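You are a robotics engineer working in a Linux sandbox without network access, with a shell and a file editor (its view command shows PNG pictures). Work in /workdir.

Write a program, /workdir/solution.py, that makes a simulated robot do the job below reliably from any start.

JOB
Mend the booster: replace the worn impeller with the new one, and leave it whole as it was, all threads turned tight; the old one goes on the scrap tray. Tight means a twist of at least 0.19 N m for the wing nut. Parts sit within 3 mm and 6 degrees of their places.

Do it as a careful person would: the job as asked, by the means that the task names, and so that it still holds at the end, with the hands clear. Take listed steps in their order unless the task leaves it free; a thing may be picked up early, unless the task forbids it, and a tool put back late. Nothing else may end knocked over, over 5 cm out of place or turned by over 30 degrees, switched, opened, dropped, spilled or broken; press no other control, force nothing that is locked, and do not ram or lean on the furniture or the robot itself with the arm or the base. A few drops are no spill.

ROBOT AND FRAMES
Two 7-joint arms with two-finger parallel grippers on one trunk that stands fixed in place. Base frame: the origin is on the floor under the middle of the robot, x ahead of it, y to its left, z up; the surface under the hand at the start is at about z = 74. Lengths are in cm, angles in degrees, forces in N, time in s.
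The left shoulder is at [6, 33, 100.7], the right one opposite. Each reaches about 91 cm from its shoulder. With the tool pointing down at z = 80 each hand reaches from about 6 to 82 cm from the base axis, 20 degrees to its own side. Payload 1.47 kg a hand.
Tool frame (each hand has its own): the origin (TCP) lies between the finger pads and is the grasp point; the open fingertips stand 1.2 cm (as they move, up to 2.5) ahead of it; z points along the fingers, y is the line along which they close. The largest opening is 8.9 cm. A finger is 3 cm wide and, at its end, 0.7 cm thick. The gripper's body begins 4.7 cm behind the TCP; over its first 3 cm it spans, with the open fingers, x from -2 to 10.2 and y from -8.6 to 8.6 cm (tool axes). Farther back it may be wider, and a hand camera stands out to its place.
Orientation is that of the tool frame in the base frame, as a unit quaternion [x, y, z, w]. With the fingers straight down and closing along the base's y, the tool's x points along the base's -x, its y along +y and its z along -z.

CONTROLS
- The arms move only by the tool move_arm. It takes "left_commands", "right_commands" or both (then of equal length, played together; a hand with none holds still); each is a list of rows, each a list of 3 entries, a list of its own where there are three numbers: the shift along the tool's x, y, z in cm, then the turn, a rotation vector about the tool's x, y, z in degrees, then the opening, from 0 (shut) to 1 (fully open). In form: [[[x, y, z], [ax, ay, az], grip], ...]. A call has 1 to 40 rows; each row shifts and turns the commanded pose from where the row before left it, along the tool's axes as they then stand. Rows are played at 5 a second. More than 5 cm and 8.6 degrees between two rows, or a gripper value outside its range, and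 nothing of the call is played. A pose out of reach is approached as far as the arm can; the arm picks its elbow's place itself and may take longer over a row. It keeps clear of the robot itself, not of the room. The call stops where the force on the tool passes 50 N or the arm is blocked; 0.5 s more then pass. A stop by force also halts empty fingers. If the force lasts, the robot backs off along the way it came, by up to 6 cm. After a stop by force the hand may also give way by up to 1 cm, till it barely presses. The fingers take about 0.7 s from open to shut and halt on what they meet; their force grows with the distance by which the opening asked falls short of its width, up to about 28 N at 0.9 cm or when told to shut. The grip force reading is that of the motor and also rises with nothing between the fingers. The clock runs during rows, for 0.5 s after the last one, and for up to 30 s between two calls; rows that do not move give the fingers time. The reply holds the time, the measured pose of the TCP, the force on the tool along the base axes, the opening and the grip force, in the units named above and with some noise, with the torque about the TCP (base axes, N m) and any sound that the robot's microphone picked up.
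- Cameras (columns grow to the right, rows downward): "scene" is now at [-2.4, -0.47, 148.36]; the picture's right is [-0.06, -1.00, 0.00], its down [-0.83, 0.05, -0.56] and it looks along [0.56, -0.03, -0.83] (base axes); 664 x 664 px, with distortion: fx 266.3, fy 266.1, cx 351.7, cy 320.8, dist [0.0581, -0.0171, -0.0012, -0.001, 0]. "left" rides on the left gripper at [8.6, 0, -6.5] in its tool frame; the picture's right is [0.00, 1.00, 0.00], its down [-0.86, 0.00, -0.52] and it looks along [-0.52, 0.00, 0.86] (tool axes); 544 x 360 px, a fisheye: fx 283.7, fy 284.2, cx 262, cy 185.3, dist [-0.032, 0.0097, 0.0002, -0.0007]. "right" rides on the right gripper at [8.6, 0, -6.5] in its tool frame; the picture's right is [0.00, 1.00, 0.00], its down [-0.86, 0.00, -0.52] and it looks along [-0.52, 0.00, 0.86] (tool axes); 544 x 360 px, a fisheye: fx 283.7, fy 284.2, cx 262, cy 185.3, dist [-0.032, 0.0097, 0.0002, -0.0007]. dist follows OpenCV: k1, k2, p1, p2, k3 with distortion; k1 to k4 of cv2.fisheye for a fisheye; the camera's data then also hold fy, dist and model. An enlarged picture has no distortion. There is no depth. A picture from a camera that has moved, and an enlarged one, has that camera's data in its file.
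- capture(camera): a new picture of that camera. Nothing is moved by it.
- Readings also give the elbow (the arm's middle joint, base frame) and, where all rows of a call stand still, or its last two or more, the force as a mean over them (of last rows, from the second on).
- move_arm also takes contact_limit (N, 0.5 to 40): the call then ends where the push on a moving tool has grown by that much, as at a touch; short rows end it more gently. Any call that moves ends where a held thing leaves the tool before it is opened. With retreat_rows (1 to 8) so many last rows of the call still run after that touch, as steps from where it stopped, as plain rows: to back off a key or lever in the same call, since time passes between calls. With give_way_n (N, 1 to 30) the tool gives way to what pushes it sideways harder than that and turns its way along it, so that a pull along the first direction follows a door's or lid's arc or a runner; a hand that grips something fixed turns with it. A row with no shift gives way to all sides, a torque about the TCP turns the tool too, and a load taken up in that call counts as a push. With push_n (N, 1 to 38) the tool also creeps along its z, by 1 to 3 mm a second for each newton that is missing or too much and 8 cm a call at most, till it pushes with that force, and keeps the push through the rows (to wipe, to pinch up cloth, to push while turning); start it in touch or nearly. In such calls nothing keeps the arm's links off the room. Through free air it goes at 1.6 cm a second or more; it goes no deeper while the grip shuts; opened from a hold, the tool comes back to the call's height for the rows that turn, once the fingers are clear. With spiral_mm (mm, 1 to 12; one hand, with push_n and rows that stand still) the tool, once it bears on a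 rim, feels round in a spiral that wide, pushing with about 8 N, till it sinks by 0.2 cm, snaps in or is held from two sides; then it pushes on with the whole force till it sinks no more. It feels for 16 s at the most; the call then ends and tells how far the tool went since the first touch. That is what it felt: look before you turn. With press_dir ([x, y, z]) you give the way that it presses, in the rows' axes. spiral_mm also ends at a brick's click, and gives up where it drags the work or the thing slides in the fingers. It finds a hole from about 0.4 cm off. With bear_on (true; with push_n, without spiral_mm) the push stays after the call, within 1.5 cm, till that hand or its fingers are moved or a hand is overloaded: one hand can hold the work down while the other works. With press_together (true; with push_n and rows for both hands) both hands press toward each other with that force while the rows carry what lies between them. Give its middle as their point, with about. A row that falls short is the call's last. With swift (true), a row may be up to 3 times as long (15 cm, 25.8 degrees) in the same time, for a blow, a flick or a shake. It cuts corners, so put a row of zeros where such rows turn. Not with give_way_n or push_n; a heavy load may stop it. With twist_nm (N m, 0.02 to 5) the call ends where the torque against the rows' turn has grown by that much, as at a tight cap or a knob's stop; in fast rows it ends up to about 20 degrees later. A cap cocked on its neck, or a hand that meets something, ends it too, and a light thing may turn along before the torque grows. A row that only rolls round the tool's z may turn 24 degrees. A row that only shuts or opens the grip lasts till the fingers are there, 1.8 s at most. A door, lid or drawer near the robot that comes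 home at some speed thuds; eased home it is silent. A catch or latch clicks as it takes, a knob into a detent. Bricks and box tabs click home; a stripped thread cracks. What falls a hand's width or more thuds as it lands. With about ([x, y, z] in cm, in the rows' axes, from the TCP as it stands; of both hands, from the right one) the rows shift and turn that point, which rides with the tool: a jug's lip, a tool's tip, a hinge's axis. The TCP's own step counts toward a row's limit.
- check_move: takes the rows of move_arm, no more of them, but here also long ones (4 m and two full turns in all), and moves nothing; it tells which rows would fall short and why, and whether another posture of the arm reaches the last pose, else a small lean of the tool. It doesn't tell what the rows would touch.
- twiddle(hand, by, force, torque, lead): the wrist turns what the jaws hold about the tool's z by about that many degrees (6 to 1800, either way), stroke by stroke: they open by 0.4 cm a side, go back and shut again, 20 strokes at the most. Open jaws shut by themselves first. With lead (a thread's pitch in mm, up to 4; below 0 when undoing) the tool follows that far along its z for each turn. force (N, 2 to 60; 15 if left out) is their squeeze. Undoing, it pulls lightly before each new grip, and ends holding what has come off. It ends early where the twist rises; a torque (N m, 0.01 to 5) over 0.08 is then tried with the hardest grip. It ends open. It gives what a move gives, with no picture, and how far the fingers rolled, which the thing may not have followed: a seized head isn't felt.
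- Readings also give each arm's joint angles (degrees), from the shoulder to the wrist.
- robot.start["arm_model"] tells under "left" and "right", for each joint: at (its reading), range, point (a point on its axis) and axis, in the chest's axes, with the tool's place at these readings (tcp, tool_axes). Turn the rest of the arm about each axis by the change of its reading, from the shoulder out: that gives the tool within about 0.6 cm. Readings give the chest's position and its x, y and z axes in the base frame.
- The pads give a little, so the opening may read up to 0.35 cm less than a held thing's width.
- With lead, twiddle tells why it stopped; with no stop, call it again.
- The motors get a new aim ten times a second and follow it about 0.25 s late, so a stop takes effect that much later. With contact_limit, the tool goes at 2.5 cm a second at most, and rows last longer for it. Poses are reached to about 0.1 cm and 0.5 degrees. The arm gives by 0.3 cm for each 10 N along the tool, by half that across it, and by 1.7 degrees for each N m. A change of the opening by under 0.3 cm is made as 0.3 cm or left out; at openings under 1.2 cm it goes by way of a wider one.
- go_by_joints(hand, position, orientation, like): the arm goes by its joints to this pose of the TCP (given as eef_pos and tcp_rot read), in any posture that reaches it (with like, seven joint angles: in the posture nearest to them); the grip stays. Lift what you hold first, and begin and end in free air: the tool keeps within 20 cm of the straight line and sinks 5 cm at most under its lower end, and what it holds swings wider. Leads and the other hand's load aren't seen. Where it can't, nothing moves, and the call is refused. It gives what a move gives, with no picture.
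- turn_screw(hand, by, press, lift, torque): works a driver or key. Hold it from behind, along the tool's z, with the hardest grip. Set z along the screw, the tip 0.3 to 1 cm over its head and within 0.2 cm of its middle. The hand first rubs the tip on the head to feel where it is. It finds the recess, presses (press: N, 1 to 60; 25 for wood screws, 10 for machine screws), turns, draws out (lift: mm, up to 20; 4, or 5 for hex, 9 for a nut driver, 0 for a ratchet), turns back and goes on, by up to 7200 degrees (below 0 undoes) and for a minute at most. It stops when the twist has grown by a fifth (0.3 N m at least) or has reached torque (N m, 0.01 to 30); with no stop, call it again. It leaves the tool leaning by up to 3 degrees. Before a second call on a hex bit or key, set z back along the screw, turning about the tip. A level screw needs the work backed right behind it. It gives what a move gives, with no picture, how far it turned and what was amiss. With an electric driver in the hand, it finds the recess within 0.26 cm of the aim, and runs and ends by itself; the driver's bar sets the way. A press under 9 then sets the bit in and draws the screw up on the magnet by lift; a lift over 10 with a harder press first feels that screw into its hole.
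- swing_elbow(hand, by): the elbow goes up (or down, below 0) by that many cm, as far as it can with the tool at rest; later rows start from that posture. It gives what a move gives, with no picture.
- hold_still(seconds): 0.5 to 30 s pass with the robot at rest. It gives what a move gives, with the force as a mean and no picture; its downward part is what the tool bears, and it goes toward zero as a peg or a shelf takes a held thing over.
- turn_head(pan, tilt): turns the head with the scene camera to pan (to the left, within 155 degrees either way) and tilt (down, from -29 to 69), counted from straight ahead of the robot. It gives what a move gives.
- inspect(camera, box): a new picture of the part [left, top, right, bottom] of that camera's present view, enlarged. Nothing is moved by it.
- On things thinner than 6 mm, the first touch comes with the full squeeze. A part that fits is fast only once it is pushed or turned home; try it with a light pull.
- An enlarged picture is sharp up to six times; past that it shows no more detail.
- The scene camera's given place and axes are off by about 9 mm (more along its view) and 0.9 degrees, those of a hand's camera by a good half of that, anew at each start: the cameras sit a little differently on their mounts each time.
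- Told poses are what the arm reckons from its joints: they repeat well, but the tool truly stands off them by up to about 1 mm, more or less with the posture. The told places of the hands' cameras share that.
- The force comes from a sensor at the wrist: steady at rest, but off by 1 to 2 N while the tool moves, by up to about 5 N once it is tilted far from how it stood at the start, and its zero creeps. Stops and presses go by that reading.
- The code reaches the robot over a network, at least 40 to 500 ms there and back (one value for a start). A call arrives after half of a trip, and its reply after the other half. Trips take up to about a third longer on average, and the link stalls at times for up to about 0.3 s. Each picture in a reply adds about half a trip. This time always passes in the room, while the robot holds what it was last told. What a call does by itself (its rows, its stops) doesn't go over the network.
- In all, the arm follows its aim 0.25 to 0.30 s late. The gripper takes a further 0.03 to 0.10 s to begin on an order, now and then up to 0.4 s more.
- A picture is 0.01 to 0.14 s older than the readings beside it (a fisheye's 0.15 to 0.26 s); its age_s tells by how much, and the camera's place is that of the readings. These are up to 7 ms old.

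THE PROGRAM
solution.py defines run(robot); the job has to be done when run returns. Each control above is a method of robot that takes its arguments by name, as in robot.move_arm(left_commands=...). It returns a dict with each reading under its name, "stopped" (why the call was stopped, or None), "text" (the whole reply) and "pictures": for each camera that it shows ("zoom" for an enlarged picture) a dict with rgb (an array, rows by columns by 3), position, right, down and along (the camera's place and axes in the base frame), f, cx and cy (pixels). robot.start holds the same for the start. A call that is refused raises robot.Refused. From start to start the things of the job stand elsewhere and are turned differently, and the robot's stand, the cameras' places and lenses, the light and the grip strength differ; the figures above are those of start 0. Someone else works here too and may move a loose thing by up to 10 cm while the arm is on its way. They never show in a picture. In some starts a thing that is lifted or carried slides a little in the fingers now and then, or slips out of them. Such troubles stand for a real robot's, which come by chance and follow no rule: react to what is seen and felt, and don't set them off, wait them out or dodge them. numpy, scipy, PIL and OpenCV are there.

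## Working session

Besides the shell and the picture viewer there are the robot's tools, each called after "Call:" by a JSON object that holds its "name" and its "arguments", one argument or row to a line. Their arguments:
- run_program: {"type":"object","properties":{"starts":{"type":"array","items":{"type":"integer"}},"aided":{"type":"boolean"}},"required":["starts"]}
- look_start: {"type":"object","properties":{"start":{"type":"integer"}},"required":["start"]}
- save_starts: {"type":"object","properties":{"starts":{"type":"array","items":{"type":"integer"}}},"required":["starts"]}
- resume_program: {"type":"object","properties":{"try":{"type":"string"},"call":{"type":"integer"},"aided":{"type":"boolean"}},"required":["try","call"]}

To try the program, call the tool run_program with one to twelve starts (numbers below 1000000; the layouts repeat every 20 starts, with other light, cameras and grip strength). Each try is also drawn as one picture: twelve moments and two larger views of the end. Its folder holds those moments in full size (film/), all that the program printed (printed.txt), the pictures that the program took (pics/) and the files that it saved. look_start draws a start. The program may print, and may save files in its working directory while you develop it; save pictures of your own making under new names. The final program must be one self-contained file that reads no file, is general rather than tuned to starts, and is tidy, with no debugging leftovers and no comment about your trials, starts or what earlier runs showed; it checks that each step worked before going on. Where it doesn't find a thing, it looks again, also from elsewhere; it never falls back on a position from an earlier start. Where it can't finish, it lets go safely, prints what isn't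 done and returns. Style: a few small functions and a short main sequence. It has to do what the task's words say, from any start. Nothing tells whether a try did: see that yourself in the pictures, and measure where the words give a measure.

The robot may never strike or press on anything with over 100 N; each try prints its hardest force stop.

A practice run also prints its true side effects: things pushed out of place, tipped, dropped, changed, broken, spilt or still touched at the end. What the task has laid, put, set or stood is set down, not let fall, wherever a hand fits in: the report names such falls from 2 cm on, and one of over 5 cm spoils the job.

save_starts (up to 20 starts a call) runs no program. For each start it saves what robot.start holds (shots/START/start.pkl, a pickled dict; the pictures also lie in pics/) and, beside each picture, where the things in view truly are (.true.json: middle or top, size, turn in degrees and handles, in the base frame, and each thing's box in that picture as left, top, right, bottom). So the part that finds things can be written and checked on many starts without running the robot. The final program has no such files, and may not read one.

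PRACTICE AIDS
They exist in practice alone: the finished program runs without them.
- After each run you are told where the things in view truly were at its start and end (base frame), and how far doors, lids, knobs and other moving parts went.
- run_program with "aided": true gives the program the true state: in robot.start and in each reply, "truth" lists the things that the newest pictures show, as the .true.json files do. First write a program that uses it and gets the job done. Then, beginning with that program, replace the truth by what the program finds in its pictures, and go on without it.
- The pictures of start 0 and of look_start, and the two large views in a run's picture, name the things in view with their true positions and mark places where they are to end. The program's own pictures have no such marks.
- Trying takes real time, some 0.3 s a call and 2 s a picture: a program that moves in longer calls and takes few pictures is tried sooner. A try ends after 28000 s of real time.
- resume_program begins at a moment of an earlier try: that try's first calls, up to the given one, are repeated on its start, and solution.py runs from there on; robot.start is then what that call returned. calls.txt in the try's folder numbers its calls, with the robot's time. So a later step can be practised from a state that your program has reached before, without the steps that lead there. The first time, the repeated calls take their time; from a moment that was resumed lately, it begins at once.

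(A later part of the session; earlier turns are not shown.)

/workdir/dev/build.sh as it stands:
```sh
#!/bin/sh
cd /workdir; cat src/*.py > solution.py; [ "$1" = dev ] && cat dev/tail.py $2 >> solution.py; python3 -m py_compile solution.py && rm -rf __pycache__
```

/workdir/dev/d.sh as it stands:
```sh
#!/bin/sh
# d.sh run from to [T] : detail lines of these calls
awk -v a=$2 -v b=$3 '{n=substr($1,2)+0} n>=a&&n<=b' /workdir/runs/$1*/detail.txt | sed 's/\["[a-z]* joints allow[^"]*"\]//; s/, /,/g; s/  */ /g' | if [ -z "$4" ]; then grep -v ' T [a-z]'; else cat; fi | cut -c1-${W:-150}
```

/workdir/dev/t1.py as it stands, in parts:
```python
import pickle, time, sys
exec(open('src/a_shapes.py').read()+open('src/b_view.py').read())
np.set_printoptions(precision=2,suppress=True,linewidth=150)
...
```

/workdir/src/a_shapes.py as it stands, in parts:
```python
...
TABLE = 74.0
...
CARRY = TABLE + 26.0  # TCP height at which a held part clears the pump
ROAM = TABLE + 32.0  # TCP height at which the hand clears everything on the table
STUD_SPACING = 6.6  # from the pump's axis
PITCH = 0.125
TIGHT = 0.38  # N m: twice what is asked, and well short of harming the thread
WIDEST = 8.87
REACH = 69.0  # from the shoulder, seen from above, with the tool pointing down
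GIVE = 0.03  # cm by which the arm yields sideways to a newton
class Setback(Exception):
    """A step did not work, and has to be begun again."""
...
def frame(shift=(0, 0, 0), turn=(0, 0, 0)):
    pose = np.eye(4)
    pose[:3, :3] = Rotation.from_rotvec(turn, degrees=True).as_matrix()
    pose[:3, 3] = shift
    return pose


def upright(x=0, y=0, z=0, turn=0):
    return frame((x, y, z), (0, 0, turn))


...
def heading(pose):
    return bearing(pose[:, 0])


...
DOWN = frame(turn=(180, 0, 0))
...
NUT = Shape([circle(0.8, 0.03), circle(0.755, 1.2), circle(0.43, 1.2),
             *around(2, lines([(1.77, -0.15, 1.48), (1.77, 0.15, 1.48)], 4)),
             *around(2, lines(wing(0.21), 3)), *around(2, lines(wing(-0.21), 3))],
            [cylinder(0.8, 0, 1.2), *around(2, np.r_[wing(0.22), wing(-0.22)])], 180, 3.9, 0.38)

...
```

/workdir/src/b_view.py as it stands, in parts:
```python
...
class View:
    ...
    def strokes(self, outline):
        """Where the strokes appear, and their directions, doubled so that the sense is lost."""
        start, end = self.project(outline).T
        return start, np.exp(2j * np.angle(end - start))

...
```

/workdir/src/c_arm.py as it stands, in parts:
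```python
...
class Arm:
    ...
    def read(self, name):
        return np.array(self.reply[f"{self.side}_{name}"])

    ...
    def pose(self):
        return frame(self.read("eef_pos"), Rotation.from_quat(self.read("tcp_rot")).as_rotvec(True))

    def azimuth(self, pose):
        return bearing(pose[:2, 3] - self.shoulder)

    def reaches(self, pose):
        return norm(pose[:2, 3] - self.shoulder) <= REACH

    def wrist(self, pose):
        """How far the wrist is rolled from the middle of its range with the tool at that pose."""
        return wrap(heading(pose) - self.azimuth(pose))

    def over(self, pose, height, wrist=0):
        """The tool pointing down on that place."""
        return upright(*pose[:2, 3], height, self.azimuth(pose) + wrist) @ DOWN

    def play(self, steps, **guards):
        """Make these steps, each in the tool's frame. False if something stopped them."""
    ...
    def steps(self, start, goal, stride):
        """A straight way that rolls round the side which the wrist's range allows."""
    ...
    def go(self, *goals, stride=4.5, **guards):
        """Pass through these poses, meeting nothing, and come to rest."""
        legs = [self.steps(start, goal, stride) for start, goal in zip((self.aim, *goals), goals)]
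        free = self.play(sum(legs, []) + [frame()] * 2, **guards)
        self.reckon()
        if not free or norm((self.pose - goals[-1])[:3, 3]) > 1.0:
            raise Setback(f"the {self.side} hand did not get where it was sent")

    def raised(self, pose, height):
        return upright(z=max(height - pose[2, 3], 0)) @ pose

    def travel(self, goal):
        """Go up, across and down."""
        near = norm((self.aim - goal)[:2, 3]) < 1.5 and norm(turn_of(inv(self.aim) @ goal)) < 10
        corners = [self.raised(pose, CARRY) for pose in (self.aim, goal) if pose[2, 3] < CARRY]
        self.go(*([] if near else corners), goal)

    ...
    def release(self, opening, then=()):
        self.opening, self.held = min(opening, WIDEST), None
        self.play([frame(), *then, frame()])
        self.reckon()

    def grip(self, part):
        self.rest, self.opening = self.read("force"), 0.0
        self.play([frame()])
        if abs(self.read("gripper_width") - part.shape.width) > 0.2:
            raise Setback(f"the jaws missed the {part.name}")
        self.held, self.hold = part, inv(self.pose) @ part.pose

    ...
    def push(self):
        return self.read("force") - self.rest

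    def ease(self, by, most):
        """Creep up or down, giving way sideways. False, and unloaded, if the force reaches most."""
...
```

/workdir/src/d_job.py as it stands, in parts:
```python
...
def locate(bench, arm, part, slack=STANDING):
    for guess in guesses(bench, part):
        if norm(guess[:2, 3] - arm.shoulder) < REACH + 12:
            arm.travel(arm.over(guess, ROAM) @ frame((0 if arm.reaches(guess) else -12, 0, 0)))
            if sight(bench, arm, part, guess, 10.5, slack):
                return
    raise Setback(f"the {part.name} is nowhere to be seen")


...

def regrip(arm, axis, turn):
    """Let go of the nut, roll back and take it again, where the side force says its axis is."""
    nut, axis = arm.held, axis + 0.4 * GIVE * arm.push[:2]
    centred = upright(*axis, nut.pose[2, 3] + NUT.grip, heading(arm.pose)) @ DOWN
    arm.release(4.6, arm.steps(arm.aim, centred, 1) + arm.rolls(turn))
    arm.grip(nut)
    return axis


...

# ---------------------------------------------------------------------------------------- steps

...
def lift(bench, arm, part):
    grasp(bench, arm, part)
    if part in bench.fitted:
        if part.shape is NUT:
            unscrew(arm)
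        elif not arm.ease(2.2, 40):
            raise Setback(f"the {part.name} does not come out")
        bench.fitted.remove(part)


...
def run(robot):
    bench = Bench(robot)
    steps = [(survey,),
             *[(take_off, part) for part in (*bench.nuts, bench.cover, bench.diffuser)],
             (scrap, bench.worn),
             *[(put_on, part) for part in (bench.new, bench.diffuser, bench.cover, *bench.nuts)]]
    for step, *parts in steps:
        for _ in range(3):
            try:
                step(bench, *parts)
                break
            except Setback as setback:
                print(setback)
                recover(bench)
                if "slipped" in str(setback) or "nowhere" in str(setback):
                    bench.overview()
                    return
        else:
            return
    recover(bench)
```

View /workdir/runs/016_start9/film.png

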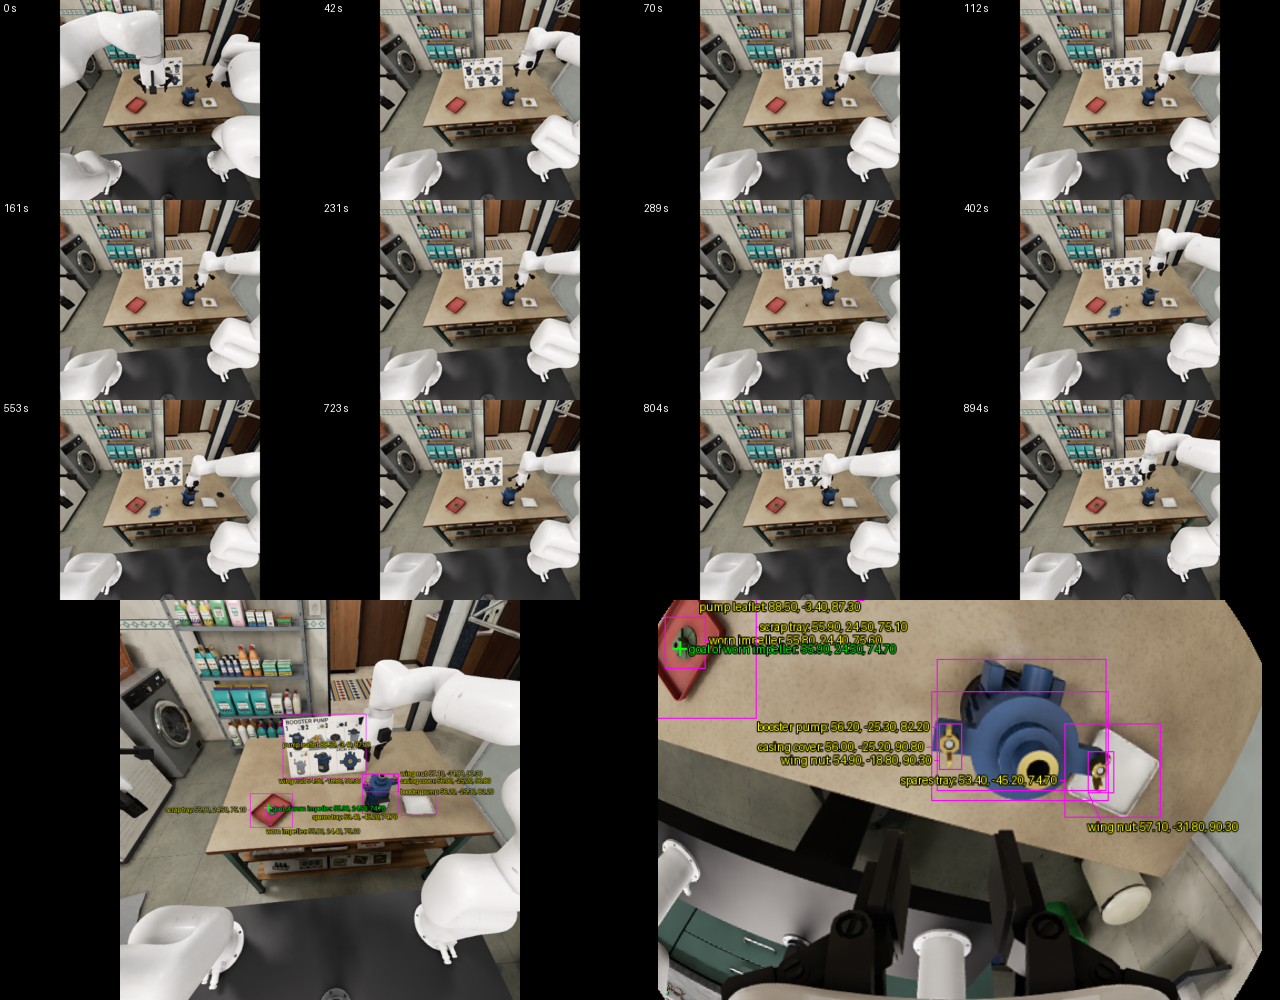

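```bash
cd /workdir
W=330 dev/d.sh 016_start5 172 176; echo; W=330 dev/d.sh 016_start12 176 180; echo; W=330 dev/d.sh 016_start3 183 203; grep -h "allow" runs/016_start*/detail.txt | cut -c1-20,150-400 | head
```

```text
[172 316s] r 9 {'contact_limit': 2.5} [37.69,2.96,77.43] [0.2,-0.2] h45.0 F [-0.3,0.9,0.3] T [-0.15,-0.07,0.01] w 3.59 28.5 J7 18.1 ['stopped in row 7 (right hand): the force on the tool changed by as much as was asked; the commanded pose now l']
[172 316s] -> 0.05
[173 319s] r 7 [37.68,2.93,83.45] [0.2,-0.2] h45.0 F [-0.3,0.8,0.0] T [-0.13,-0.06,0.0] w 4.47 0.1 J7 12.5 
[173 319s] scrap worn impeller wall 648
[175 322s] r 11 [50.6,15.17,105.24] [-0.1,-0.3] h46.9 F [-0.1,0.8,0.5] T [-0.14,-0.03,0.0] w 4.47 0.0 J7 5.1 ['right hand out of reach,approached as far as the arm can: row 9 (row 9: the arm is stretched; short by 2.9 cm']
[175 322s] !! scrap the right hand did not get where it was sent
[176 323s] l 2 [29.96,45.03,113.92] [-0.2,0.2] h-33.6 F [0.1,0.1,0.2] T [-0.02,0.0,-0.02] w 8.88 0.0 J7 -48.5 

[176 323s] r 9 {'contact_limit': 2.5} [63.49,-58.73,77.36] [-0.0,-0.0] h-30.1 F [0.1,-0.3,0.4] T [0.0,-0.02,0.0] w 3.61 27.8 J7 -6.8 ['stopped in row 8 (right hand): the force on the tool changed by as much as was asked; the commanded pose now l']
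[176 323s] -> 0.05
[177 325s] r 7 [63.46,-58.65,83.31] [-0.0,-0.0] h-30.1 F [0.4,-0.1,0.0] T [0.01,0.04,-0.01] w 4.48 0.1 J7 -5.3 
[177 325s] scrap worn impeller wall 692
[179 330s] r 23 [54.07,11.4,105.15] [-0.1,0.1] h41.3 F [-0.2,-0.3,-0.1] T [0.04,-0.04,0.0] w 4.48 0.0 J7 1.3 ['right hand out of reach,approached as far as the arm can: row 21 (row 21: the arm is stretched; short by 4.5 ']
[179 330s] !! scrap the right hand did not get where it was sent
[180 332s] l 2 [29.99,45.05,113.98] [0.1,0.0] h-33.5 F [-0.1,0.0,-0.7] T [0.02,-0.02,0.0] w 8.89 0.1 J7 -51.6 

[183 336s] r 1 [38.89,-21.22,90.68] [-0.2,0.2] h8.9 F [0.7,0.5,-9.7] T [-0.1,-0.01,0.01] w 1.99 27.9 J7 15.3 
[184 337s] r 1 [38.93,-21.21,90.81] [-0.2,0.4] h8.8 F [-0.5,-0.4,-13.8] T [-0.09,0.04,0.01] w 1.99 27.6 J7 15.3 
[185 338s] r 1 [38.92,-21.19,91.06] [-0.2,0.2] h8.9 F [-0.6,-1.1,-14.3] T [0.0,0.01,0.01] w 1.99 27.4 J7 15.4 
[186 339s] r 1 [39.11,-21.11,92.57] [0.1,-0.4] h8.9 F [-0.2,0.1,2.8] T [-0.07,0.07,0.01] w 1.99 27.9 J7 15.4 
[187 342s] r 14 [50.93,14.47,105.51] [0.0,0.1] h44.6 F [0.2,0.0,0.0] T [-0.01,0.02,0.0] w 1.99 27.7 J7 1.7 ['right hand out of reach,approached as far as the arm can: row 12 (row 12: the arm is stretched; short by 2.7 ']
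[187 342s] !! scrap the right hand did not get where it was sent
[188 343s] l 2 [29.97,44.99,113.92] [0.2,0.1] h-33.4 F [0.1,0.4,0.1] T [-0.05,0.01,0.0] w 8.89 0.0 J7 -49.1 
[189 344s] l 3 [29.97,44.99,113.92] [0.2,0.1] h-33.4 F [0.1,0.4,0.1] T [-0.06,0.0,0.0] w 8.89 0.0 J7 -49.1 
[190 345s] r 1 [50.92,14.38,105.79] [-0.0,-0.1] h45.0 F [0.4,0.4,-0.2] T [-0.07,0.06,0.0] w 1.99 28.1 J7 1.2 
[191 346s] r 1 [50.81,14.3,105.93] [0.0,-0.0] h44.7 F [0.3,0.3,-0.1] T [-0.05,0.04,0.0] w 1.99 28.0 J7 1.8 
[192 347s] r 1 [50.81,14.3,105.96] [0.0,-0.0] h44.7 F [0.2,0.4,0.1] T [-0.06,0.03,0.0] w 1.99 27.6 J7 1.8 ['right hand out of reach,approached as far as the arm can: row 1 (row 1: the arm is stretched; short by 0.5 cm']
[193 348s] r 1 [50.69,14.25,106.17] [0.0,-0.0] h44.7 F [0.5,0.2,0.0] T [-0.04,0.06,0.0] w 1.99 28.1 J7 1.8 
[194 349s] r 1 [50.69,14.25,106.21] [-0.0,-0.1] h44.7 F [0.3,0.3,-0.1] T [-0.04,0.04,-0.01] w 1.99 27.9 J7 1.8 ['right hand out of reach,approached as far as the arm can: row 1 (row 1: the arm is stretched; short by 0.4 cm']
[195 350s] r 1 [50.56,14.08,106.5] [0.0,-0.0] h44.7 F [0.4,0.3,0.2] T [-0.05,0.06,0.0] w 1.99 27.6 J7 1.8 
[196 350s] r 1 [50.57,14.08,106.52] [-0.0,-0.1] h44.7 F [0.4,0.3,0.2] T [-0.06,0.05,0.01] w 1.99 28.4 J7 1.8 ['right hand out of reach,approached as far as the arm can: row 1 (row 1: the arm is stretched; short by 0.6 cm']
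[197 351s] r 1 [50.46,14.01,106.93] [-0.0,-0.1] h44.7 F [0.3,0.1,0.0] T [-0.02,0.04,0.0] w 1.99 28.0 J7 1.9 
[198 352s] r 1 [50.45,14.02,106.9] [-0.0,-0.1] h44.7 F [0.4,0.3,-0.1] T [-0.05,0.06,0.01] w 1.99 27.9 J7 1.9 ['right hand out of reach,approached as far as the arm can: row 1 (row 1: the arm is stretched; short by 0.7 cm']
[199 354s] r 1 [50.36,13.77,107.3] [0.0,-0.0] h44.7 F [0.1,0.3,-0.4] T [-0.04,0.02,0.01] w 1.99 28.0 J7 1.8 
[200 354s] r 1 [50.32,13.83,107.35] [-0.0,-0.1] h44.7 F [0.4,0.3,0.0] T [-0.05,0.06,0.01] w 1.99 27.6 J7 1.8 ['right hand out of reach,approached as far as the arm can: row 1 (row 1: the arm is stretched; short by 0.8 cm']
[201 356s] r 1 [50.28,13.62,108.02] [0.3,-0.5] h44.6 F [0.3,0.1,-0.2] T [-0.01,0.05,0.0] w 1.99 28.0 J7 1.7 
[201 356s] free_spot worn impeller wall 705
[202 356s] -> [37.0,9.75,74.0] [0.0,0.0] h0.0
[203 359s] r 12 [36.79,9.23,77.56] [-0.3,-0.6] h60.7 F [-0.1,0.3,2.0] T [-0.01,0.04,0.01] w 1.99 28.4 J7 -8.1 
[203 359s] Traceback (most recent call last):
```

```bash
cd /workdir && W=175 dev/d.sh 016_start9 17 92 T | cut -c1-175 | head -150
```

```text
[17 49s] r 15 {'contact_limit': 6} [57.02,-31.78,93.25] [-0.2,-0.1] h9.2 F [0.2,0.0,-0.1] T [0.0,0.03,0.0] w 2.36 0.1 J7 2.2 
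[18 51s] r 1 [57.02,-31.73,93.26] [-0.1,-0.1] h9.3 F [-0.3,1.4,0.0] T [0.05,-0.03,0.0] w 0.41 25.8 J7 2.2 
[18 51s] unscrew wall 62
[19 52s] r 4 {'twist_nm': 0.7} [57.01,-31.73,93.27] [-0.1,-0.1] h91.7 F [0.1,2.8,0.0] T [0.02,0.03,-0.01] w 0.41 26.0 J7 -74.1 
[19 52s] T wing nut [57.0,-31.8,90.4] 2.0 0 89.3
[20 56s] r 11 [57.02,-31.76,93.25] [0.1,0.1] h-88.4 F [0.1,-0.1,-0.2] T [0.01,0.01,0.0] w 4.61 0.1 J7 95.8 
[21 57s] r 1 [57.02,-31.76,93.24] [0.0,0.2] h-88.2 F [0.0,-0.3,-0.2] T [0.04,0.03,-0.01] w 0.41 25.0 J7 95.7 
[21 57s] T wing nut [57.1,-31.8,90.4] 2.0 0 89.3
[22 59s] r 8 {'twist_nm': 0.7} [57.0,-31.72,93.28] [0.1,0.1] h91.3 F [0.6,0.0,-1.4] T [0.04,-0.02,-0.02] w 0.41 25.8 J7 -73.7 
[22 59s] T wing nut [57.0,-31.8,90.4] -179.0 0 89.4
[23 63s] r 11 [56.96,-31.74,93.28] [0.0,0.2] h-88.8 F [0.4,-0.4,0.0] T [0.06,0.05,0.0] w 4.61 0.0 J7 96.1 
[23 63s] T wing nut [57.0,-31.8,90.4] -178.0 0 89.4
[24 64s] r 1 [56.98,-31.75,93.27] [0.0,0.2] h-88.7 F [0.9,-0.3,-0.1] T [0.01,-0.01,0.0] w 0.41 26.5 J7 96.0 
[24 64s] T wing nut [57.0,-31.8,90.4] -179.0 0 89.4
[25 67s] r 8 {'twist_nm': 0.7} [56.99,-31.76,93.32] [0.1,0.2] h91.6 F [0.6,0.6,-1.6] T [-0.24,-0.03,-0.02] w 0.41 25.9 J7 -74.4 
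[25 67s] T wing nut [57.0,-31.8,90.5] 2.0 0 89.4
[26 70s] r 11 [56.95,-31.76,93.36] [0.2,0.2] h-88.2 F [0.0,0.2,0.0] T [-0.03,0.0,0.0] w 4.61 0.1 J7 95.2 
[27 71s] r 1 [56.96,-31.75,93.37] [0.2,0.2] h-88.1 F [0.4,-0.2,-0.1] T [0.02,-0.01,0.02] w 0.41 25.7 J7 95.1 
[28 74s] r 8 {'twist_nm': 0.7} [56.96,-31.78,93.41] [0.0,0.2] h91.5 F [0.1,-0.2,-0.5] T [0.0,0.02,0.0] w 0.41 25.8 J7 -74.6 
[28 74s] T wing nut [57.0,-31.8,90.5] -178.0 0 89.5
[29 77s] r 11 [57.0,-31.73,93.44] [-0.3,0.0] h-88.7 F [-0.2,-0.3,-0.1] T [0.03,-0.02,0.0] w 4.61 0.1 J7 95.9 
[29 77s] T wing nut [57.0,-31.8,90.5] -179.0 0 89.5
[30 78s] r 1 [57.0,-31.74,93.43] [-0.3,0.0] h-88.7 F [0.3,-0.2,0.1] T [0.03,-0.01,0.0] w 0.41 26.0 J7 95.8 
[30 78s] T wing nut [57.0,-31.8,90.5] -178.0 0 89.5
[31 81s] r 8 {'twist_nm': 0.7} [56.98,-31.76,93.47] [0.0,0.2] h91.8 F [-0.1,-0.2,0.3] T [0.05,0.02,0.0] w 0.41 26.1 J7 -75.2 
[31 81s] T wing nut [57.0,-31.8,90.6] 2.0 0 89.6
[32 84s] r 11 [56.96,-31.79,93.44] [0.1,0.1] h-88.3 F [0.0,-0.3,0.2] T [0.05,0.0,0.0] w 4.61 0.0 J7 95.2 
[33 86s] r 1 [56.97,-31.79,93.43] [0.1,0.1] h-88.2 F [0.3,-0.2,0.0] T [0.02,-0.03,0.01] w 0.41 26.0 J7 95.2 
[34 88s] r 8 {'twist_nm': 0.7} [56.96,-31.74,93.47] [-0.1,0.2] h91.5 F [-0.3,0.2,0.2] T [0.01,0.04,0.01] w 0.41 25.8 J7 -75.1 
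[34 88s] T wing nut [57.0,-31.8,90.7] -178.0 0 89.6
[35 91s] r 11 [56.99,-31.79,93.47] [-0.2,-0.2] h-88.8 F [-0.1,-0.1,-0.1] T [0.02,-0.01,0.0] w 4.61 0.0 J7 96.1 
[35 91s] T wing nut [57.0,-31.8,90.7] -179.0 0 89.6
[36 92s] r 1 [56.98,-31.78,93.45] [-0.2,-0.2] h-88.5 F [-0.4,-0.1,0.0] T [0.0,0.0,0.01] w 0.41 25.7 J7 96.0 
[36 92s] T wing nut [57.0,-31.8,90.7] -178.0 0 89.6
[37 95s] r 8 {'twist_nm': 0.7} [56.96,-31.74,93.49] [-0.2,0.0] h91.6 F [-0.8,-0.2,-0.4] T [0.01,-0.03,0.0] w 0.41 26.0 J7 -75.8 
[37 95s] T wing nut [57.0,-31.8,90.7] 2.0 0 89.7
[38 98s] r 11 [56.97,-31.7,93.51] [0.1,0.2] h-88.5 F [-0.1,0.1,-0.1] T [-0.02,-0.01,0.0] w 4.61 0.0 J7 95.3 
[39 100s] r 1 [56.98,-31.7,93.51] [0.1,0.2] h-88.4 F [0.4,0.0,-0.2] T [0.0,-0.01,0.0] w 0.41 26.0 J7 95.3 
[40 102s] r 8 {'twist_nm': 0.7} [56.98,-31.81,93.54] [0.0,0.2] h91.8 F [-0.5,-1.7,-0.5] T [-0.03,0.0,0.01] w 0.41 25.9 J7 -76.1 
[40 102s] T wing nut [57.0,-31.8,90.8] -178.0 0 89.8
[41 105s] r 11 [56.96,-31.81,93.5] [0.1,0.1] h-88.2 F [-0.2,-0.1,0.0] T [0.01,-0.03,0.0] w 4.61 0.0 J7 95.1 
[42 106s] r 1 [56.97,-31.81,93.5] [0.1,0.1] h-88.1 F [0.2,-0.1,0.0] T [0.01,-0.04,0.02] w 0.41 25.9 J7 95.0 
[43 109s] r 8 {'twist_nm': 0.7} [56.97,-31.72,93.52] [-0.1,0.1] h91.5 F [0.1,2.1,-0.3] T [0.03,0.0,-0.02] w 0.41 26.2 J7 -76.7 
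[43 109s] T booster pump [56.2,-25.3,82.2] -81.0 0 74.0
[43 109s] T wing nut [57.0,-31.8,90.9] 2.0 0 89.8
[44 112s] r 11 [57.01,-31.8,93.49] [-0.1,-0.1] h-88.5 F [0.1,-0.1,0.1] T [0.01,0.01,0.01] w 4.61 0.1 J7 95.5 
[45 114s] r 1 [57.01,-31.8,93.65] [-0.1,-0.2] h-88.5 F [-1.8,-0.2,3.4] T [-0.02,0.07,0.01] w 0.41 25.9 J7 95.4 
[46 116s] r 8 {'twist_nm': 0.7} [57.0,-31.76,93.69] [-0.2,0.0] h91.5 F [-0.9,-0.7,2.3] T [0.04,0.03,-0.02] w 0.41 25.4 J7 -76.7 
[46 116s] T wing nut [57.0,-31.8,90.9] -178.0 0 89.9
[47 119s] r 11 [56.95,-31.72,93.61] [0.0,0.2] h-88.5 F [0.0,-0.1,0.1] T [0.01,-0.01,0.0] w 4.61 0.1 J7 95.3 
[48 121s] r 1 [57.01,-31.73,93.69] [0.0,0.2] h-88.4 F [1.7,-0.4,1.7] T [0.02,0.03,0.0] w 0.41 25.7 J7 95.2 
[49 123s] r 8 {'twist_nm': 0.7} [56.99,-31.79,93.71] [-0.1,0.2] h91.3 F [0.6,-1.7,0.9] T [0.0,0.0,-0.01] w 0.41 25.9 J7 -76.9 
[49 123s] T wing nut [57.0,-31.8,91.0] 1.0 0 89.9
[50 126s] r 11 [56.98,-31.77,93.6] [-0.2,-0.1] h-88.7 F [0.0,-0.2,0.0] T [0.03,0.0,0.0] w 4.61 0.0 J7 95.6 
[51 128s] r 1 [57.01,-31.74,93.76] [-0.1,-0.1] h-88.5 F [-1.4,-0.4,3.6] T [0.03,0.07,0.0] w 0.41 25.7 J7 95.5 
[51 128s] T wing nut [57.0,-31.8,91.0] 2.0 0 89.9
[52 130s] r 8 {'twist_nm': 0.7} [57.0,-31.77,93.8] [-0.2,0.0] h91.6 F [-0.3,-0.5,2.6] T [0.03,0.05,-0.02] w 0.41 26.5 J7 -78.0 
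[52 130s] T wing nut [57.0,-31.8,91.0] -178.0 0 90.0
[53 133s] r 11 [56.95,-31.75,93.62] [0.1,0.1] h-88.4 F [0.2,-0.4,0.0] T [0.06,0.04,0.0] w 4.61 0.1 J7 95.6 
[54 135s] r 1 [57.0,-31.78,93.83] [0.2,-0.0] h-88.4 F [-1.0,-0.3,3.7] T [-0.01,0.01,0.0] w 0.41 25.9 J7 95.5 
[55 137s] r 8 {'twist_nm': 0.7} [56.99,-31.76,93.85] [-0.1,0.1] h91.3 F [0.7,0.2,2.2] T [0.03,0.01,0.0] w 0.41 25.7 J7 -77.2 
[55 137s] T wing nut [57.0,-31.8,91.1] 1.0 0 90.0
[56 140s] r 11 [56.95,-31.77,93.67] [-0.2,0.0] h-88.7 F [0.3,0.2,0.1] T [-0.03,0.03,0.0] w 4.61 0.0 J7 95.5 
[56 140s] T wing nut [57.1,-31.8,91.1] 1.0 0 90.0
[57 142s] r 1 [57.0,-31.74,93.87] [0.1,-0.1] h-88.5 F [0.2,-0.2,3.1] T [0.0,0.01,0.0] w 0.41 25.7 J7 95.4 
[57 142s] T wing nut [57.1,-31.8,91.1] 2.0 0 90.0
[58 144s] r 8 {'twist_nm': 0.7} [57.0,-31.76,93.84] [-0.2,0.0] h91.5 F [-0.2,0.0,2.4] T [0.0,0.06,0.0] w 0.41 26.2 J7 -77.7 
[58 144s] T wing nut [57.1,-31.8,91.1] -178.0 0 90.0
[59 147s] r 11 [56.94,-31.8,93.63] [-0.0,-0.0] h-88.5 F [0.1,0.0,0.0] T [0.0,0.01,-0.01] w 4.61 0.1 J7 95.2 
[59 147s] T wing nut [57.0,-31.8,91.1] -172.0 0 90.0
[60 149s] r 1 [57.02,-31.76,93.85] [0.2,-0.0] h-88.5 F [0.0,-0.1,3.4] T [-0.01,0.03,-0.01] w 0.41 26.1 J7 95.1 
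[60 149s] T wing nut [57.1,-31.8,91.1] -178.0 0 90.0
[61 151s] r 8 {'twist_nm': 0.7} [57.02,-31.75,93.84] [-0.2,0.1] h91.5 F [-0.3,0.3,2.1] T [0.01,0.07,-0.01] w 0.41 26.4 J7 -78.3 
[61 151s] T wing nut [57.1,-31.8,91.1] 2.0 0 90.0
[62 154s] r 11 [56.97,-31.72,93.59] [-0.0,-0.0] h-88.4 F [0.1,0.1,0.0] T [-0.01,0.02,0.0] w 4.61 0.1 J7 95.0 
[63 156s] r 1 [57.03,-31.74,93.84] [0.2,-0.0] h-88.4 F [-0.3,-0.3,4.0] T [0.01,0.01,0.0] w 0.41 25.7 J7 94.9 
[64 158s] r 8 {'twist_nm': 0.7} [57.01,-31.76,93.83] [-0.3,0.2] h91.5 F [0.3,-0.4,2.5] T [0.02,0.1,0.0] w 0.41 25.7 J7 -78.0 
[64 158s] T wing nut [57.1,-31.8,91.1] -178.0 0 90.0
[65 161s] r 11 [56.95,-31.75,93.56] [-0.0,-0.2] h-88.4 F [0.3,-0.1,0.1] T [0.01,0.04,0.0] w 4.61 0.0 J7 95.2 
[65 161s] T wing nut [57.0,-31.8,91.1] -178.0 0 90.0
[66 163s] r 1 [57.03,-31.75,93.84] [0.2,-0.3] h-88.2 F [-1.0,-0.5,4.4] T [0.06,0.01,-0.01] w 0.41 25.6 J7 95.1 
[66 163s] T wing nut [57.1,-31.8,91.1] -178.0 1 90.0
[67 165s] r 8 {'twist_nm': 0.7} [57.01,-31.76,93.82] [-0.2,0.1] h91.6 F [-0.4,-0.2,2.7] T [0.0,0.05,0.0] w 0.41 25.2 J7 -78.7 
[67 165s] T wing nut [57.1,-31.8,91.1] 2.0 1 90.0
[68 168s] r 11 [56.93,-31.83,93.63] [0.0,0.2] h-88.4 F [0.1,-0.2,-0.1] T [0.03,0.0,-0.01] w 4.61 0.0 J7 95.1 
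[68 168s] T wing nut [57.0,-31.8,91.1] 1.0 0 90.0
[69 170s] r 1 [57.03,-31.82,93.84] [0.1,0.1] h-88.4 F [-0.2,-0.3,3.4] T [0.04,-0.01,0.0] w 0.41 26.1 J7 95.0 
[69 170s] T wing nut [57.1,-31.8,91.1] 2.0 0 90.0
[70 172s] r 8 {'twist_nm': 0.7} [57.0,-31.79,93.83] [-0.2,-0.1] h91.2 F [-0.1,0.1,2.4] T [0.04,0.04,0.0] w 0.41 25.0 J7 -78.3 
[70 172s] T wing nut [57.1,-31.8,91.1] -179.0 0 90.0
[71 175s] r 11 [56.94,-31.79,93.59] [-0.0,-0.0] h-88.9 F [0.2,0.0,-0.1] T [-0.01,0.03,0.0] w 4.61 0.1 J7 95.3 
[71 175s] T wing nut [57.0,-31.8,91.1] -178.0 0 90.0
[72 177s] r 1 [57.02,-31.78,93.85] [0.2,-0.0] h-88.7 F [0.4,-0.3,3.3] T [0.01,0.03,0.0] w 0.41 25.9 J7 95.2 
[72 177s] T wing nut [57.1,-31.8,91.1] -179.0 0 90.0
[73 179s] r 8 {'twist_nm': 0.7} [57.05,-31.72,93.84] [0.0,0.3] h91.6 F [-1.0,0.2,3.7] T [0.05,0.04,0.0] w 0.41 25.8 J7 -78.6 
[73 179s] T wing nut [57.1,-31.8,91.1] 2.0 0 90.0
[74 182s] r 11 [56.96,-31.76,93.6] [0.2,-0.0] h-88.4 F [0.0,-0.1,-0.1] T [0.0,-0.01,0.01] w 4.61 0.0 J7 94.8 
[74 182s] T wing nut [57.1,-31.8,91.1] 1.0 0 90.0
[75 184s] r 1 [57.02,-31.76,93.82] [0.2,-0.1] h-88.4 F [-0.1,-0.1,3.5] T [-0.01,0.01,0.0] w 0.41 25.4 J7 94.7 
[75 184s] T wing nut [57.1,-31.8,91.1] 2.0 0 90.0
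[76 186s] r 8 {'twist_nm': 0.7} [57.01,-31.75,93.8] [-0.2,0.0] h91.3 F [-0.7,0.1,3.8] T [0.01,0.03,0.01] w 0.41 26.1 J7 -79.2 
[76 186s] T wing nut [57.1,-31.8,91.1] -179.0 0 90.0
[77 190s] r 11 [56.9,-31.82,93.56] [-0.1,-0.1] h-88.9 F [0.0,-0.2,-0.2] T [0.03,0.0,0.0] w 4.61 0.1 J7 95.3 
[77 190s] T wing nut [57.1,-31.8,91.1] -178.0 0 90.0
[78 191s] r 1 [56.99,-31.82,93.82] [0.1,-0.1] h-88.9 F [0.1,-0.3,3.7] T [0.02,0.01,0.0] w 0.41 26.1 J7 95.2 
[78 191s] T wing nut [57.0,-31.8,91.1] -179.0 0 90.0
[79 193s] r 8 {'twist_nm': 0.7} [56.95,-31.71,93.82] [-0.4,-0.1] h91.8 F [0.2,0.2,3.4] T [0.04,0.0,0.0] w 0.41 25.9 J7 -80.1 
[79 193s] T wing nut [57.0,-31.8,91.1] 2.0 0 90.0
[80 197s] r 11 [56.95,-31.78,93.53] [0.0,0.2] h-88.1 F [-0.1,-0.2,-0.2] T [0.02,-0.01,0.0] w 4.61 0.1 J7 94.1 
[81 198s] r 1 [57.0,-31.77,93.96] [0.2,0.1] h-88.1 F [-0.5,-0.4,6.2] T [0.0,0.02,0.0] w 0.41 25.3 J7 94.0 
[81 198s] T wing nut [57.0,-31.8,91.1] 2.0 1 90.0
[82 200s] r 8 {'twist_nm': 0.7} [57.01,-31.74,93.93] [-0.4,0.2] h91.5 F [-2.1,-0.6,5.5] T [-0.03,0.05,0.0] w 0.41 25.7 J7 -79.6 
[82 200s] T wing nut [57.1,-31.8,91.1] -178.0 0 90.0
[83 204s] r 11 [56.9,-31.78,93.58] [-0.0,-0.3] h-88.2 F [0.0,-0.3,-0.2] T [0.05,0.0,0.0] w 4.61 0.1 J7 95.1 
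[84 206s] r 1 [56.99,-31.76,93.84] [0.2,-0.4] h-88.4 F [0.1,-0.3,4.4] T [0.0,0.01,0.0] w 0.41 26.1 J7 95.0 
[84 206s] T wing nut [57.0,-31.8,91.1] -178.0 0 90.0
[85 208s] r 8 {'twist_nm': 0.7} [56.96,-31.73,93.83] [-0.2,0.2] h91.5 F [0.6,-0.3,2.9] T [0.0,0.0,0.0] w 0.41 25.9 J7 -79.7 
[85 208s] T wing nut [57.0,-31.8,91.1] 2.0 1 90.0
[86 211s] r 11 [56.9,-31.69,93.51] [-0.0,-0.0] h-88.5 F [0.1,-0.2,-0.2] T [0.04,0.02,0.0] w 4.61 0.0 J7 94.9 
[86 211s] T wing nut [57.0,-31.8,91.1] 2.0 0 90.0
[87 213s] r 1 [56.94,-31.71,93.53] [0.2,-0.0] h-88.5 F [1.8,-0.3,0.2] T [0.03,-0.04,0.0] w 1.6 27.8 J7 94.9 
[87 213s] T wing nut [57.0,-31.8,91.1] 3.0 1 90.0
[87 213s] !! unscrew the jaws missed the right wing nut
[87 213s] !! take_off the jaws missed the right wing nut
[88 214s] l 2 [30.01,45.02,114.09] [0.1,-0.1] h-33.5 F [0.3,0.0,0.1] T [0.01,0.04,-0.01] w 8.87 0.2 J7 -49.5 
[89 215s] l 3 [30.01,45.02,114.09] [0.1,-0.1] h-33.5 F [0.1,0.0,0.1] T [0.01,0.02,-0.02] w 8.87 0.1 J7 -49.5 
[90 216s] r 2 [56.94,-31.71,93.52] [0.2,-0.0] h-88.5 F [0.0,-0.3,-0.2] T [0.05,0.0,0.0] w 2.48 0.1 J7 94.9 
[90 216s] T wing nut [57.0,-31.8,91.1] 3.0 0 90.0
[91 218s] r 5 [56.86,-31.71,105.99] [0.2,-0.0] h-88.5 F [-0.1,-0.3,-0.2] T [0.05,-0.01,0.0] w 2.48 0.0 J7 92.6 
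[91 218s] take_off right wing nut wall 440
[91 218s] grasp right wing nut wall 440
[92 222s] r 13 [56.92,-31.82,105.99] [0.0,0.1] h1.3 F [0.5,-0.3,-0.2] T [0.03,0.07,0.0] w 8.87 0.0 J7 3.0 
```

```bash
cd /workdir && python3 - <<'E'
import re
def sub(path, old, new):
    s = open(path).read(); assert s.count(old) == 1, (path, old, s.count(old)); open(path, 'w').write(s.replace(old, new))
sub('src/a_shapes.py', "REACH = 69.0  # from the shoulder, seen from above, with the tool pointing down", "REACH = 70.0  # with the tool pointing down, from the spot on the table's level under the shoulder")
sub('src/a_shapes.py', "PITCH = 0.125\n", "PITCH = 0.125\nTHREAD = 0.75  # how far a nut rises before it is free\n")
sub('src/a_shapes.py', "180, 3.9, 0.38)", "180, 4.0, 0.38)")
sub('src/c_arm.py', "        return norm(pose[:2, 3] - self.shoulder) <= REACH\n", '''        return norm(pose[:2, 3] - self.shoulder) <= REACH - 1

    def within(self, pose):
        """The pose, drawn in toward the shoulder if it lies out of reach."""
        out, limit = pose[:2, 3] - self.shoulder, np.sqrt(REACH ** 2 - (pose[2, 3] - TABLE) ** 2)
        return upright(*out * min(limit / norm(out) - 1, 0)) @ pose
''')
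sub('src/c_arm.py', "        return upright(*pose[:2, 3], height, self.azimuth(pose) + wrist) @ DOWN", "        return self.within(upright(*pose[:2, 3], height, self.azimuth(pose) + wrist) @ DOWN)")
sub('src/c_arm.py', "        return upright(z=max(height - pose[2, 3], 0)) @ pose", "        return self.within(upright(z=max(height - pose[2, 3], 0)) @ pose)")
sub('src/d_job.py', '''        if norm(guess[:2, 3] - arm.shoulder) < REACH + 12:
            arm.travel(arm.over(guess, ROAM) @ frame((0 if arm.reaches(guess) else -12, 0, 0)))
''', '''        if norm(guess[:2, 3] - arm.shoulder) < REACH + 25:
            arm.travel(arm.over(guess, ROAM))
''')
s = open('src/d_job.py').read()
a, b = s.index('def regrip'), s.index('# ---------------------------------------------------------------------------------------- steps')
s = s[:a] + '''def strokes(arm, way):
    """Yields the rolls of stroke after stroke, and between them takes the nut anew.

    The hand follows the nut's height by the turns made, and its axis by the side force.
    """
    nut = arm.held
    (*axis, level), seat = nut.pose[:3, 3], TABLE + nut.seat[2, 3]
    for _ in range(20):
        turn = way * max(90 - way * arm.wrist(arm.aim), 0)
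        level = np.clip(level + PITCH * turn / 360, seat, seat + THREAD)
        yield arm.rolls(turn, PITCH), level - seat
        axis = axis + 0.4 * GIVE * arm.push[:2]
        nut.pose = upright(*axis, level, heading(arm.pose))
        centred = nut.pose @ upright(z=NUT.grip) @ DOWN
        arm.release(4.6, arm.steps(arm.aim, centred, 1) + arm.rolls(-180 * way))
        arm.grip(nut)


def unscrew(arm):
    for rolls, risen in strokes(arm, 1):
        if not arm.play(rolls, twist_nm=0.7):
            break
        if risen > THREAD - 0.05 and arm.ease(1.0, 2.2):
            return
    raise Setback(f"the {arm.held.name} does not come off")


def screw_tight(arm):
    slack = arm.read("ft_torque")[2]
    for rolls, risen in strokes(arm, -1):
        if not arm.play(rolls, twist_nm=0.12):
            for _ in range(10):
                arm.play(arm.rolls(-4, PITCH))
                if arm.read("ft_torque")[2] - slack >= TIGHT:
                    return
    raise Setback(f"the {arm.held.name} does not come tight")


''' + s[b:]
s = s.replace('''                if "slipped" in str(setback) or "nowhere" in str(setback):''', '''                if "nowhere" in str(setback):''')
s = s.replace('''            arm.ease(2.2, 40)
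            set_down''', '''            arm.go(arm.raised(arm.aim, CARRY))
            set_down''')
open('src/d_job.py', 'w').write(s)
E
dev/build.sh dev; W=150 dev/d.sh 016_start9 266 296 | cut -c1-140; W=150 dev/d.sh 016_start9 384 394 | cut -c1-150;  W=150 dev/d.sh 016_start9 440 450 | cut -c1-150
```

```text
[266 544s] find PUMP pic 45 0.85 [55.85,-25.3,73.92] [-0.0,0.0] h9.6 d [-0.03,0.05,-0.07] [-0.0,0.0,0.4]
[266 544s] lower wall 982
[267 544s] refine IMPELLER pic 46 0.99 [53.98,-25.76,93.78] [-0.1,0.5] h9.0 d [-0.01,-0.11,0.07] [0.0,0.4,-0.2]
[268 549s] r 10 [55.85,-25.28,92.69] [-0.0,-0.3] h9.8 F [0.1,-0.2,-1.6] T [0.03,0.0,0.01] w 2.01 28.0 J7 2.9 
[269 551s] r 22 {'contact_limit': 2.5} [55.91,-25.27,92.04] [-0.0,-0.3] h9.8 F [-0.1,-0.1,-0.3] T [0.0,-0.01,0.01] w 2.01 28.2 J7 3.2 ['stop
[270 552s] r 1 [55.91,-25.27,92.04] [-0.0,-0.3] h9.8 F [-0.7,-0.5,2.0] T [0.04,0.02,0.01] w 2.01 27.9 J7 3.2 
[271 552s] r 1 [55.94,-25.27,91.94] [-0.0,-0.3] h9.8 F [-0.8,-0.2,3.4] T [0.0,-0.04,0.01] w 2.01 27.8 J7 3.2 
[272 553s] r 1 [55.91,-25.25,91.86] [-0.0,-0.3] h9.6 F [-0.2,-0.4,5.2] T [0.01,-0.02,0.01] w 2.01 28.3 J7 3.3 
[273 554s] r 1 [55.9,-25.25,91.85] [-0.2,-0.4] h9.6 F [-1.4,-0.9,8.3] T [0.03,0.02,0.01] w 2.01 27.7 J7 3.3 
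[274 555s] r 1 [55.94,-25.23,91.71] [-0.2,-0.4] h9.6 F [-1.8,-1.0,9.3] T [0.03,0.02,0.0] w 2.01 28.3 J7 3.4 
[275 556s] r 1 [55.92,-25.24,91.67] [-0.1,-0.7] h9.8 F [-0.4,0.3,10.4] T [0.02,0.02,-0.01] w 2.01 28.3 J7 3.3 
[276 557s] r 1 [55.92,-25.23,91.67] [-0.1,-0.7] h9.8 F [-1.9,-1.2,12.9] T [-0.01,0.04,0.01] w 2.01 27.4 J7 3.4 
[277 558s] r 1 [55.9,-25.26,91.61] [-0.1,-0.8] h9.8 F [-2.8,-0.2,14.9] T [0.01,0.06,-0.01] w 2.01 28.1 J7 3.3 
[278 559s] r 1 [55.91,-25.26,91.48] [-0.1,-0.8] h9.8 F [-3.0,-0.4,16.1] T [0.04,0.1,0.01] w 2.01 27.5 J7 3.4 
[279 560s] r 1 [55.93,-25.26,91.47] [-0.0,-0.5] h9.8 F [-2.5,-0.6,18.9] T [0.02,0.09,-0.01] w 2.01 27.8 J7 3.3 
[280 561s] r 1 [55.92,-25.26,91.46] [0.1,-0.7] h9.8 F [-1.4,-0.5,19.8] T [0.0,0.06,0.0] w 2.01 28.1 J7 3.3 
[281 562s] r 1 [55.91,-25.26,91.23] [-0.1,-0.7] h9.6 F [-1.1,-0.6,19.3] T [0.03,0.03,0.0] w 2.01 27.9 J7 3.4 
[282 563s] r 1 [55.93,-25.26,91.02] [-0.1,-0.7] h9.6 F [-1.5,-0.7,19.3] T [0.06,0.04,0.0] w 2.01 27.9 J7 3.5 
[283 564s] r 1 [55.91,-25.28,90.9] [0.0,-0.9] h9.8 F [0.8,-0.6,18.6] T [0.04,-0.02,0.01] w 2.01 27.4 J7 3.5 
[284 565s] r 1 [55.93,-25.26,90.69] [-0.1,-0.7] h9.8 F [-1.1,-0.6,19.4] T [0.04,0.03,-0.01] w 2.01 27.5 J7 3.6 
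[285 566s] r 1 [55.93,-25.26,90.5] [0.2,-0.4] h10.2 F [0.5,-0.3,19.2] T [0.0,-0.03,0.01] w 2.01 27.4 J7 3.1 
[286 566s] r 1 [55.91,-25.25,90.34] [-0.3,-0.3] h9.6 F [0.5,0.1,19.0] T [0.0,-0.02,0.01] w 2.01 27.7 J7 4.2 
[287 567s] r 1 [55.93,-25.25,90.23] [-0.1,-0.2] h9.6 F [-2.9,-0.5,22.3] T [0.0,0.05,0.01] w 2.01 27.4 J7 4.2 
[288 568s] r 1 [55.93,-25.25,90.23] [-0.2,-0.2] h9.6 F [-1.4,-0.8,24.1] T [0.01,0.14,0.05] w 2.01 28.3 J7 4.2 
[289 569s] r 1 [55.93,-25.26,90.23] [-0.0,-0.2] h9.6 F [-2.5,-0.3,25.7] T [-0.19,0.14,-0.17] w 2.01 28.1 J7 3.9 
[290 570s] r 1 [55.93,-25.26,90.23] [0.1,-0.4] h9.6 F [-2.1,-0.8,28.4] T [-0.15,0.22,-0.15] w 2.01 28.2 J7 3.8 
[291 571s] r 1 [55.93,-25.26,90.23] [0.1,-0.4] h9.6 F [-3.4,0.2,31.8] T [-0.16,0.27,-0.18] w 2.01 27.9 J7 3.7 
[292 572s] r 1 [55.92,-25.26,90.23] [0.1,-0.5] h9.9 F [-3.6,-1.5,34.7] T [-0.11,0.3,-0.17] w 2.01 27.3 J7 3.7 
[293 573s] r 1 [55.92,-25.26,90.23] [0.1,-0.7] h9.8 F [-2.6,-0.2,37.0] T [-0.14,0.36,-0.14] w 2.01 28.3 J7 3.6 
[294 575s] r 6 [55.92,-25.26,90.23] [0.1,-0.6] h9.8 F [0.6,0.0,0.2] T [0.0,0.02,0.02] w 2.01 27.9 J7 3.7 
[294 575s] -> 0.12
[295 577s] r 7 [55.83,-25.29,96.27] [0.5,-0.8] h9.8 F [-0.2,-0.1,-0.4] T [0.01,-0.03,0.0] w 2.96 0.0 J7 1.2 
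[296 577s] find IMPELLER pic 47 0.97 [55.93,-25.3,86.83] [-0.1,-0.0] h10.1 d [-0.01,0.03,-0.02] [-0.0,0.2,0.7]
[296 577s] put_on diffuser wall 1046
[384 756s] r 8 {'twist_nm': 0.12} [57.07,-31.8,93.18] [-0.1,-0.1] h-88.7 F [-0.1,-0.6,2.0] T [0.06,0.03,0.03] w 0.41 26.0 J7 91.6 
[385 759s] r 11 [57.0,-31.75,93.15] [0.1,0.2] h91.5 F [-0.2,-0.2,-0.3] T [0.03,-0.04,0.0] w 4.61 0.1 J7 -85.7 
[386 761s] r 1 [57.03,-31.8,93.15] [0.1,0.2] h91.5 F [-1.7,-0.2,-0.2] T [0.04,-0.02,0.0] w 0.41 26.0 J7 -85.6 
[387 763s] r 8 {'twist_nm': 0.12} [57.03,-31.84,93.1] [-0.1,0.1] h-88.9 F [0.0,-0.5,-0.3] T [0.04,0.02,0.02] w 0.41 26.1 J7 91.5 
[388 766s] r 11 [57.02,-31.79,93.08] [-0.2,0.0] h91.1 F [0.0,-0.4,-0.3] T [0.06,-0.01,0.01] w 4.61 0.1 J7 -85.6 
[389 768s] r 1 [57.02,-31.8,93.08] [-0.2,0.0] h91.0 F [0.1,-0.4,-0.4] T [0.05,0.02,0.0] w 0.41 25.9 J7 -85.6 
[390 769s] r 8 {'twist_nm': 0.12} [57.05,-31.81,93.06] [-0.1,0.0] h19.7 F [0.9,-0.5,-0.3] T [0.12,-0.05,-0.24] w 0.41 25.7 J7 -15.5 ['stopped in row 5
[391 770s] r 1 [57.05,-31.81,93.06] [-0.1,0.0] h16.6 F [1.0,-0.6,-0.1] T [0.0,0.03,0.36] w 0.44 25.8 J7 -12.4 
[392 771s] r 1 [57.05,-31.81,93.06] [-0.1,0.0] h12.7 F [0.8,-0.2,-0.2] T [-0.03,0.02,0.42] w 0.44 25.8 J7 -8.6 
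[393 773s] r 7 [57.04,-31.81,99.02] [-0.1,0.0] h12.3 F [-0.1,-0.3,-0.1] T [0.04,-0.01,0.0] w 2.4 0.1 J7 -9.0 
[394 773s] find NUT pic 65 0.94 [56.95,-31.92,89.2] [-0.1,-0.4] h-167.0 d [-0.1,0.07,0.02] [0.0,-0.0,0.2]
[394 773s] put_on left wing nut wall 1441
[440 871s] r 8 {'twist_nm': 0.12} [54.85,-18.78,93.27] [0.1,-0.1] h-73.7 F [0.2,-0.1,0.0] T [0.02,0.03,0.0] w 0.41 25.7 J7 92.3 
[441 874s] r 11 [54.82,-18.74,93.33] [0.1,-0.1] h106.5 F [0.4,-0.1,0.0] T [0.02,0.05,0.01] w 4.61 0.0 J7 -85.3 
[442 876s] r 1 [54.84,-18.74,93.33] [-0.0,-0.2] h106.4 F [0.8,-0.1,-0.2] T [0.06,0.04,0.01] w 0.41 26.1 J7 -85.3 
[443 878s] r 8 {'twist_nm': 0.12} [54.83,-18.82,93.26] [0.2,-0.1] h-73.9 F [-0.6,-0.8,2.4] T [-0.13,0.0,0.03] w 0.41 26.3 J7 92.3 
[444 881s] r 11 [54.85,-18.81,93.19] [0.1,-0.1] h106.1 F [0.0,-0.1,-0.2] T [0.02,-0.01,0.01] w 4.61 0.0 J7 -84.9 
[445 883s] r 1 [54.84,-18.8,93.18] [0.1,-0.1] h106.1 F [-0.4,-0.4,-0.2] T [0.05,0.01,0.01] w 0.41 25.9 J7 -84.9 
[446 884s] r 8 {'twist_nm': 0.12} [54.82,-18.8,93.16] [0.1,-0.1] h20.5 F [0.1,0.3,-0.3] T [0.07,-0.03,-0.25] w 0.41 26.0 J7 -1.0 ['stopped in row 6 (r
[447 885s] r 1 [54.82,-18.79,93.16] [0.1,-0.1] h17.9 F [0.9,-0.1,0.0] T [0.06,-0.11,0.39] w 0.44 26.0 J7 1.7 
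[448 888s] r 7 [54.79,-18.82,99.19] [0.1,-0.1] h17.2 F [0.3,0.0,-0.2] T [-0.01,0.03,0.0] w 2.4 0.1 J7 1.1 
[449 888s] find NUT pic 71 0.93 [54.84,-18.87,89.31] [-0.6,-0.0] h18.7 d [-0.0,-0.04,-0.01] [0.1,-0.0,-1.0]
[450 890s] l 2 [30.0,44.86,114.14] [0.2,0.4] h-33.1 F [-0.2,0.2,0.0] T [-0.03,-0.03,-0.02] w 3.84 0.1 J7 -42.5 
```

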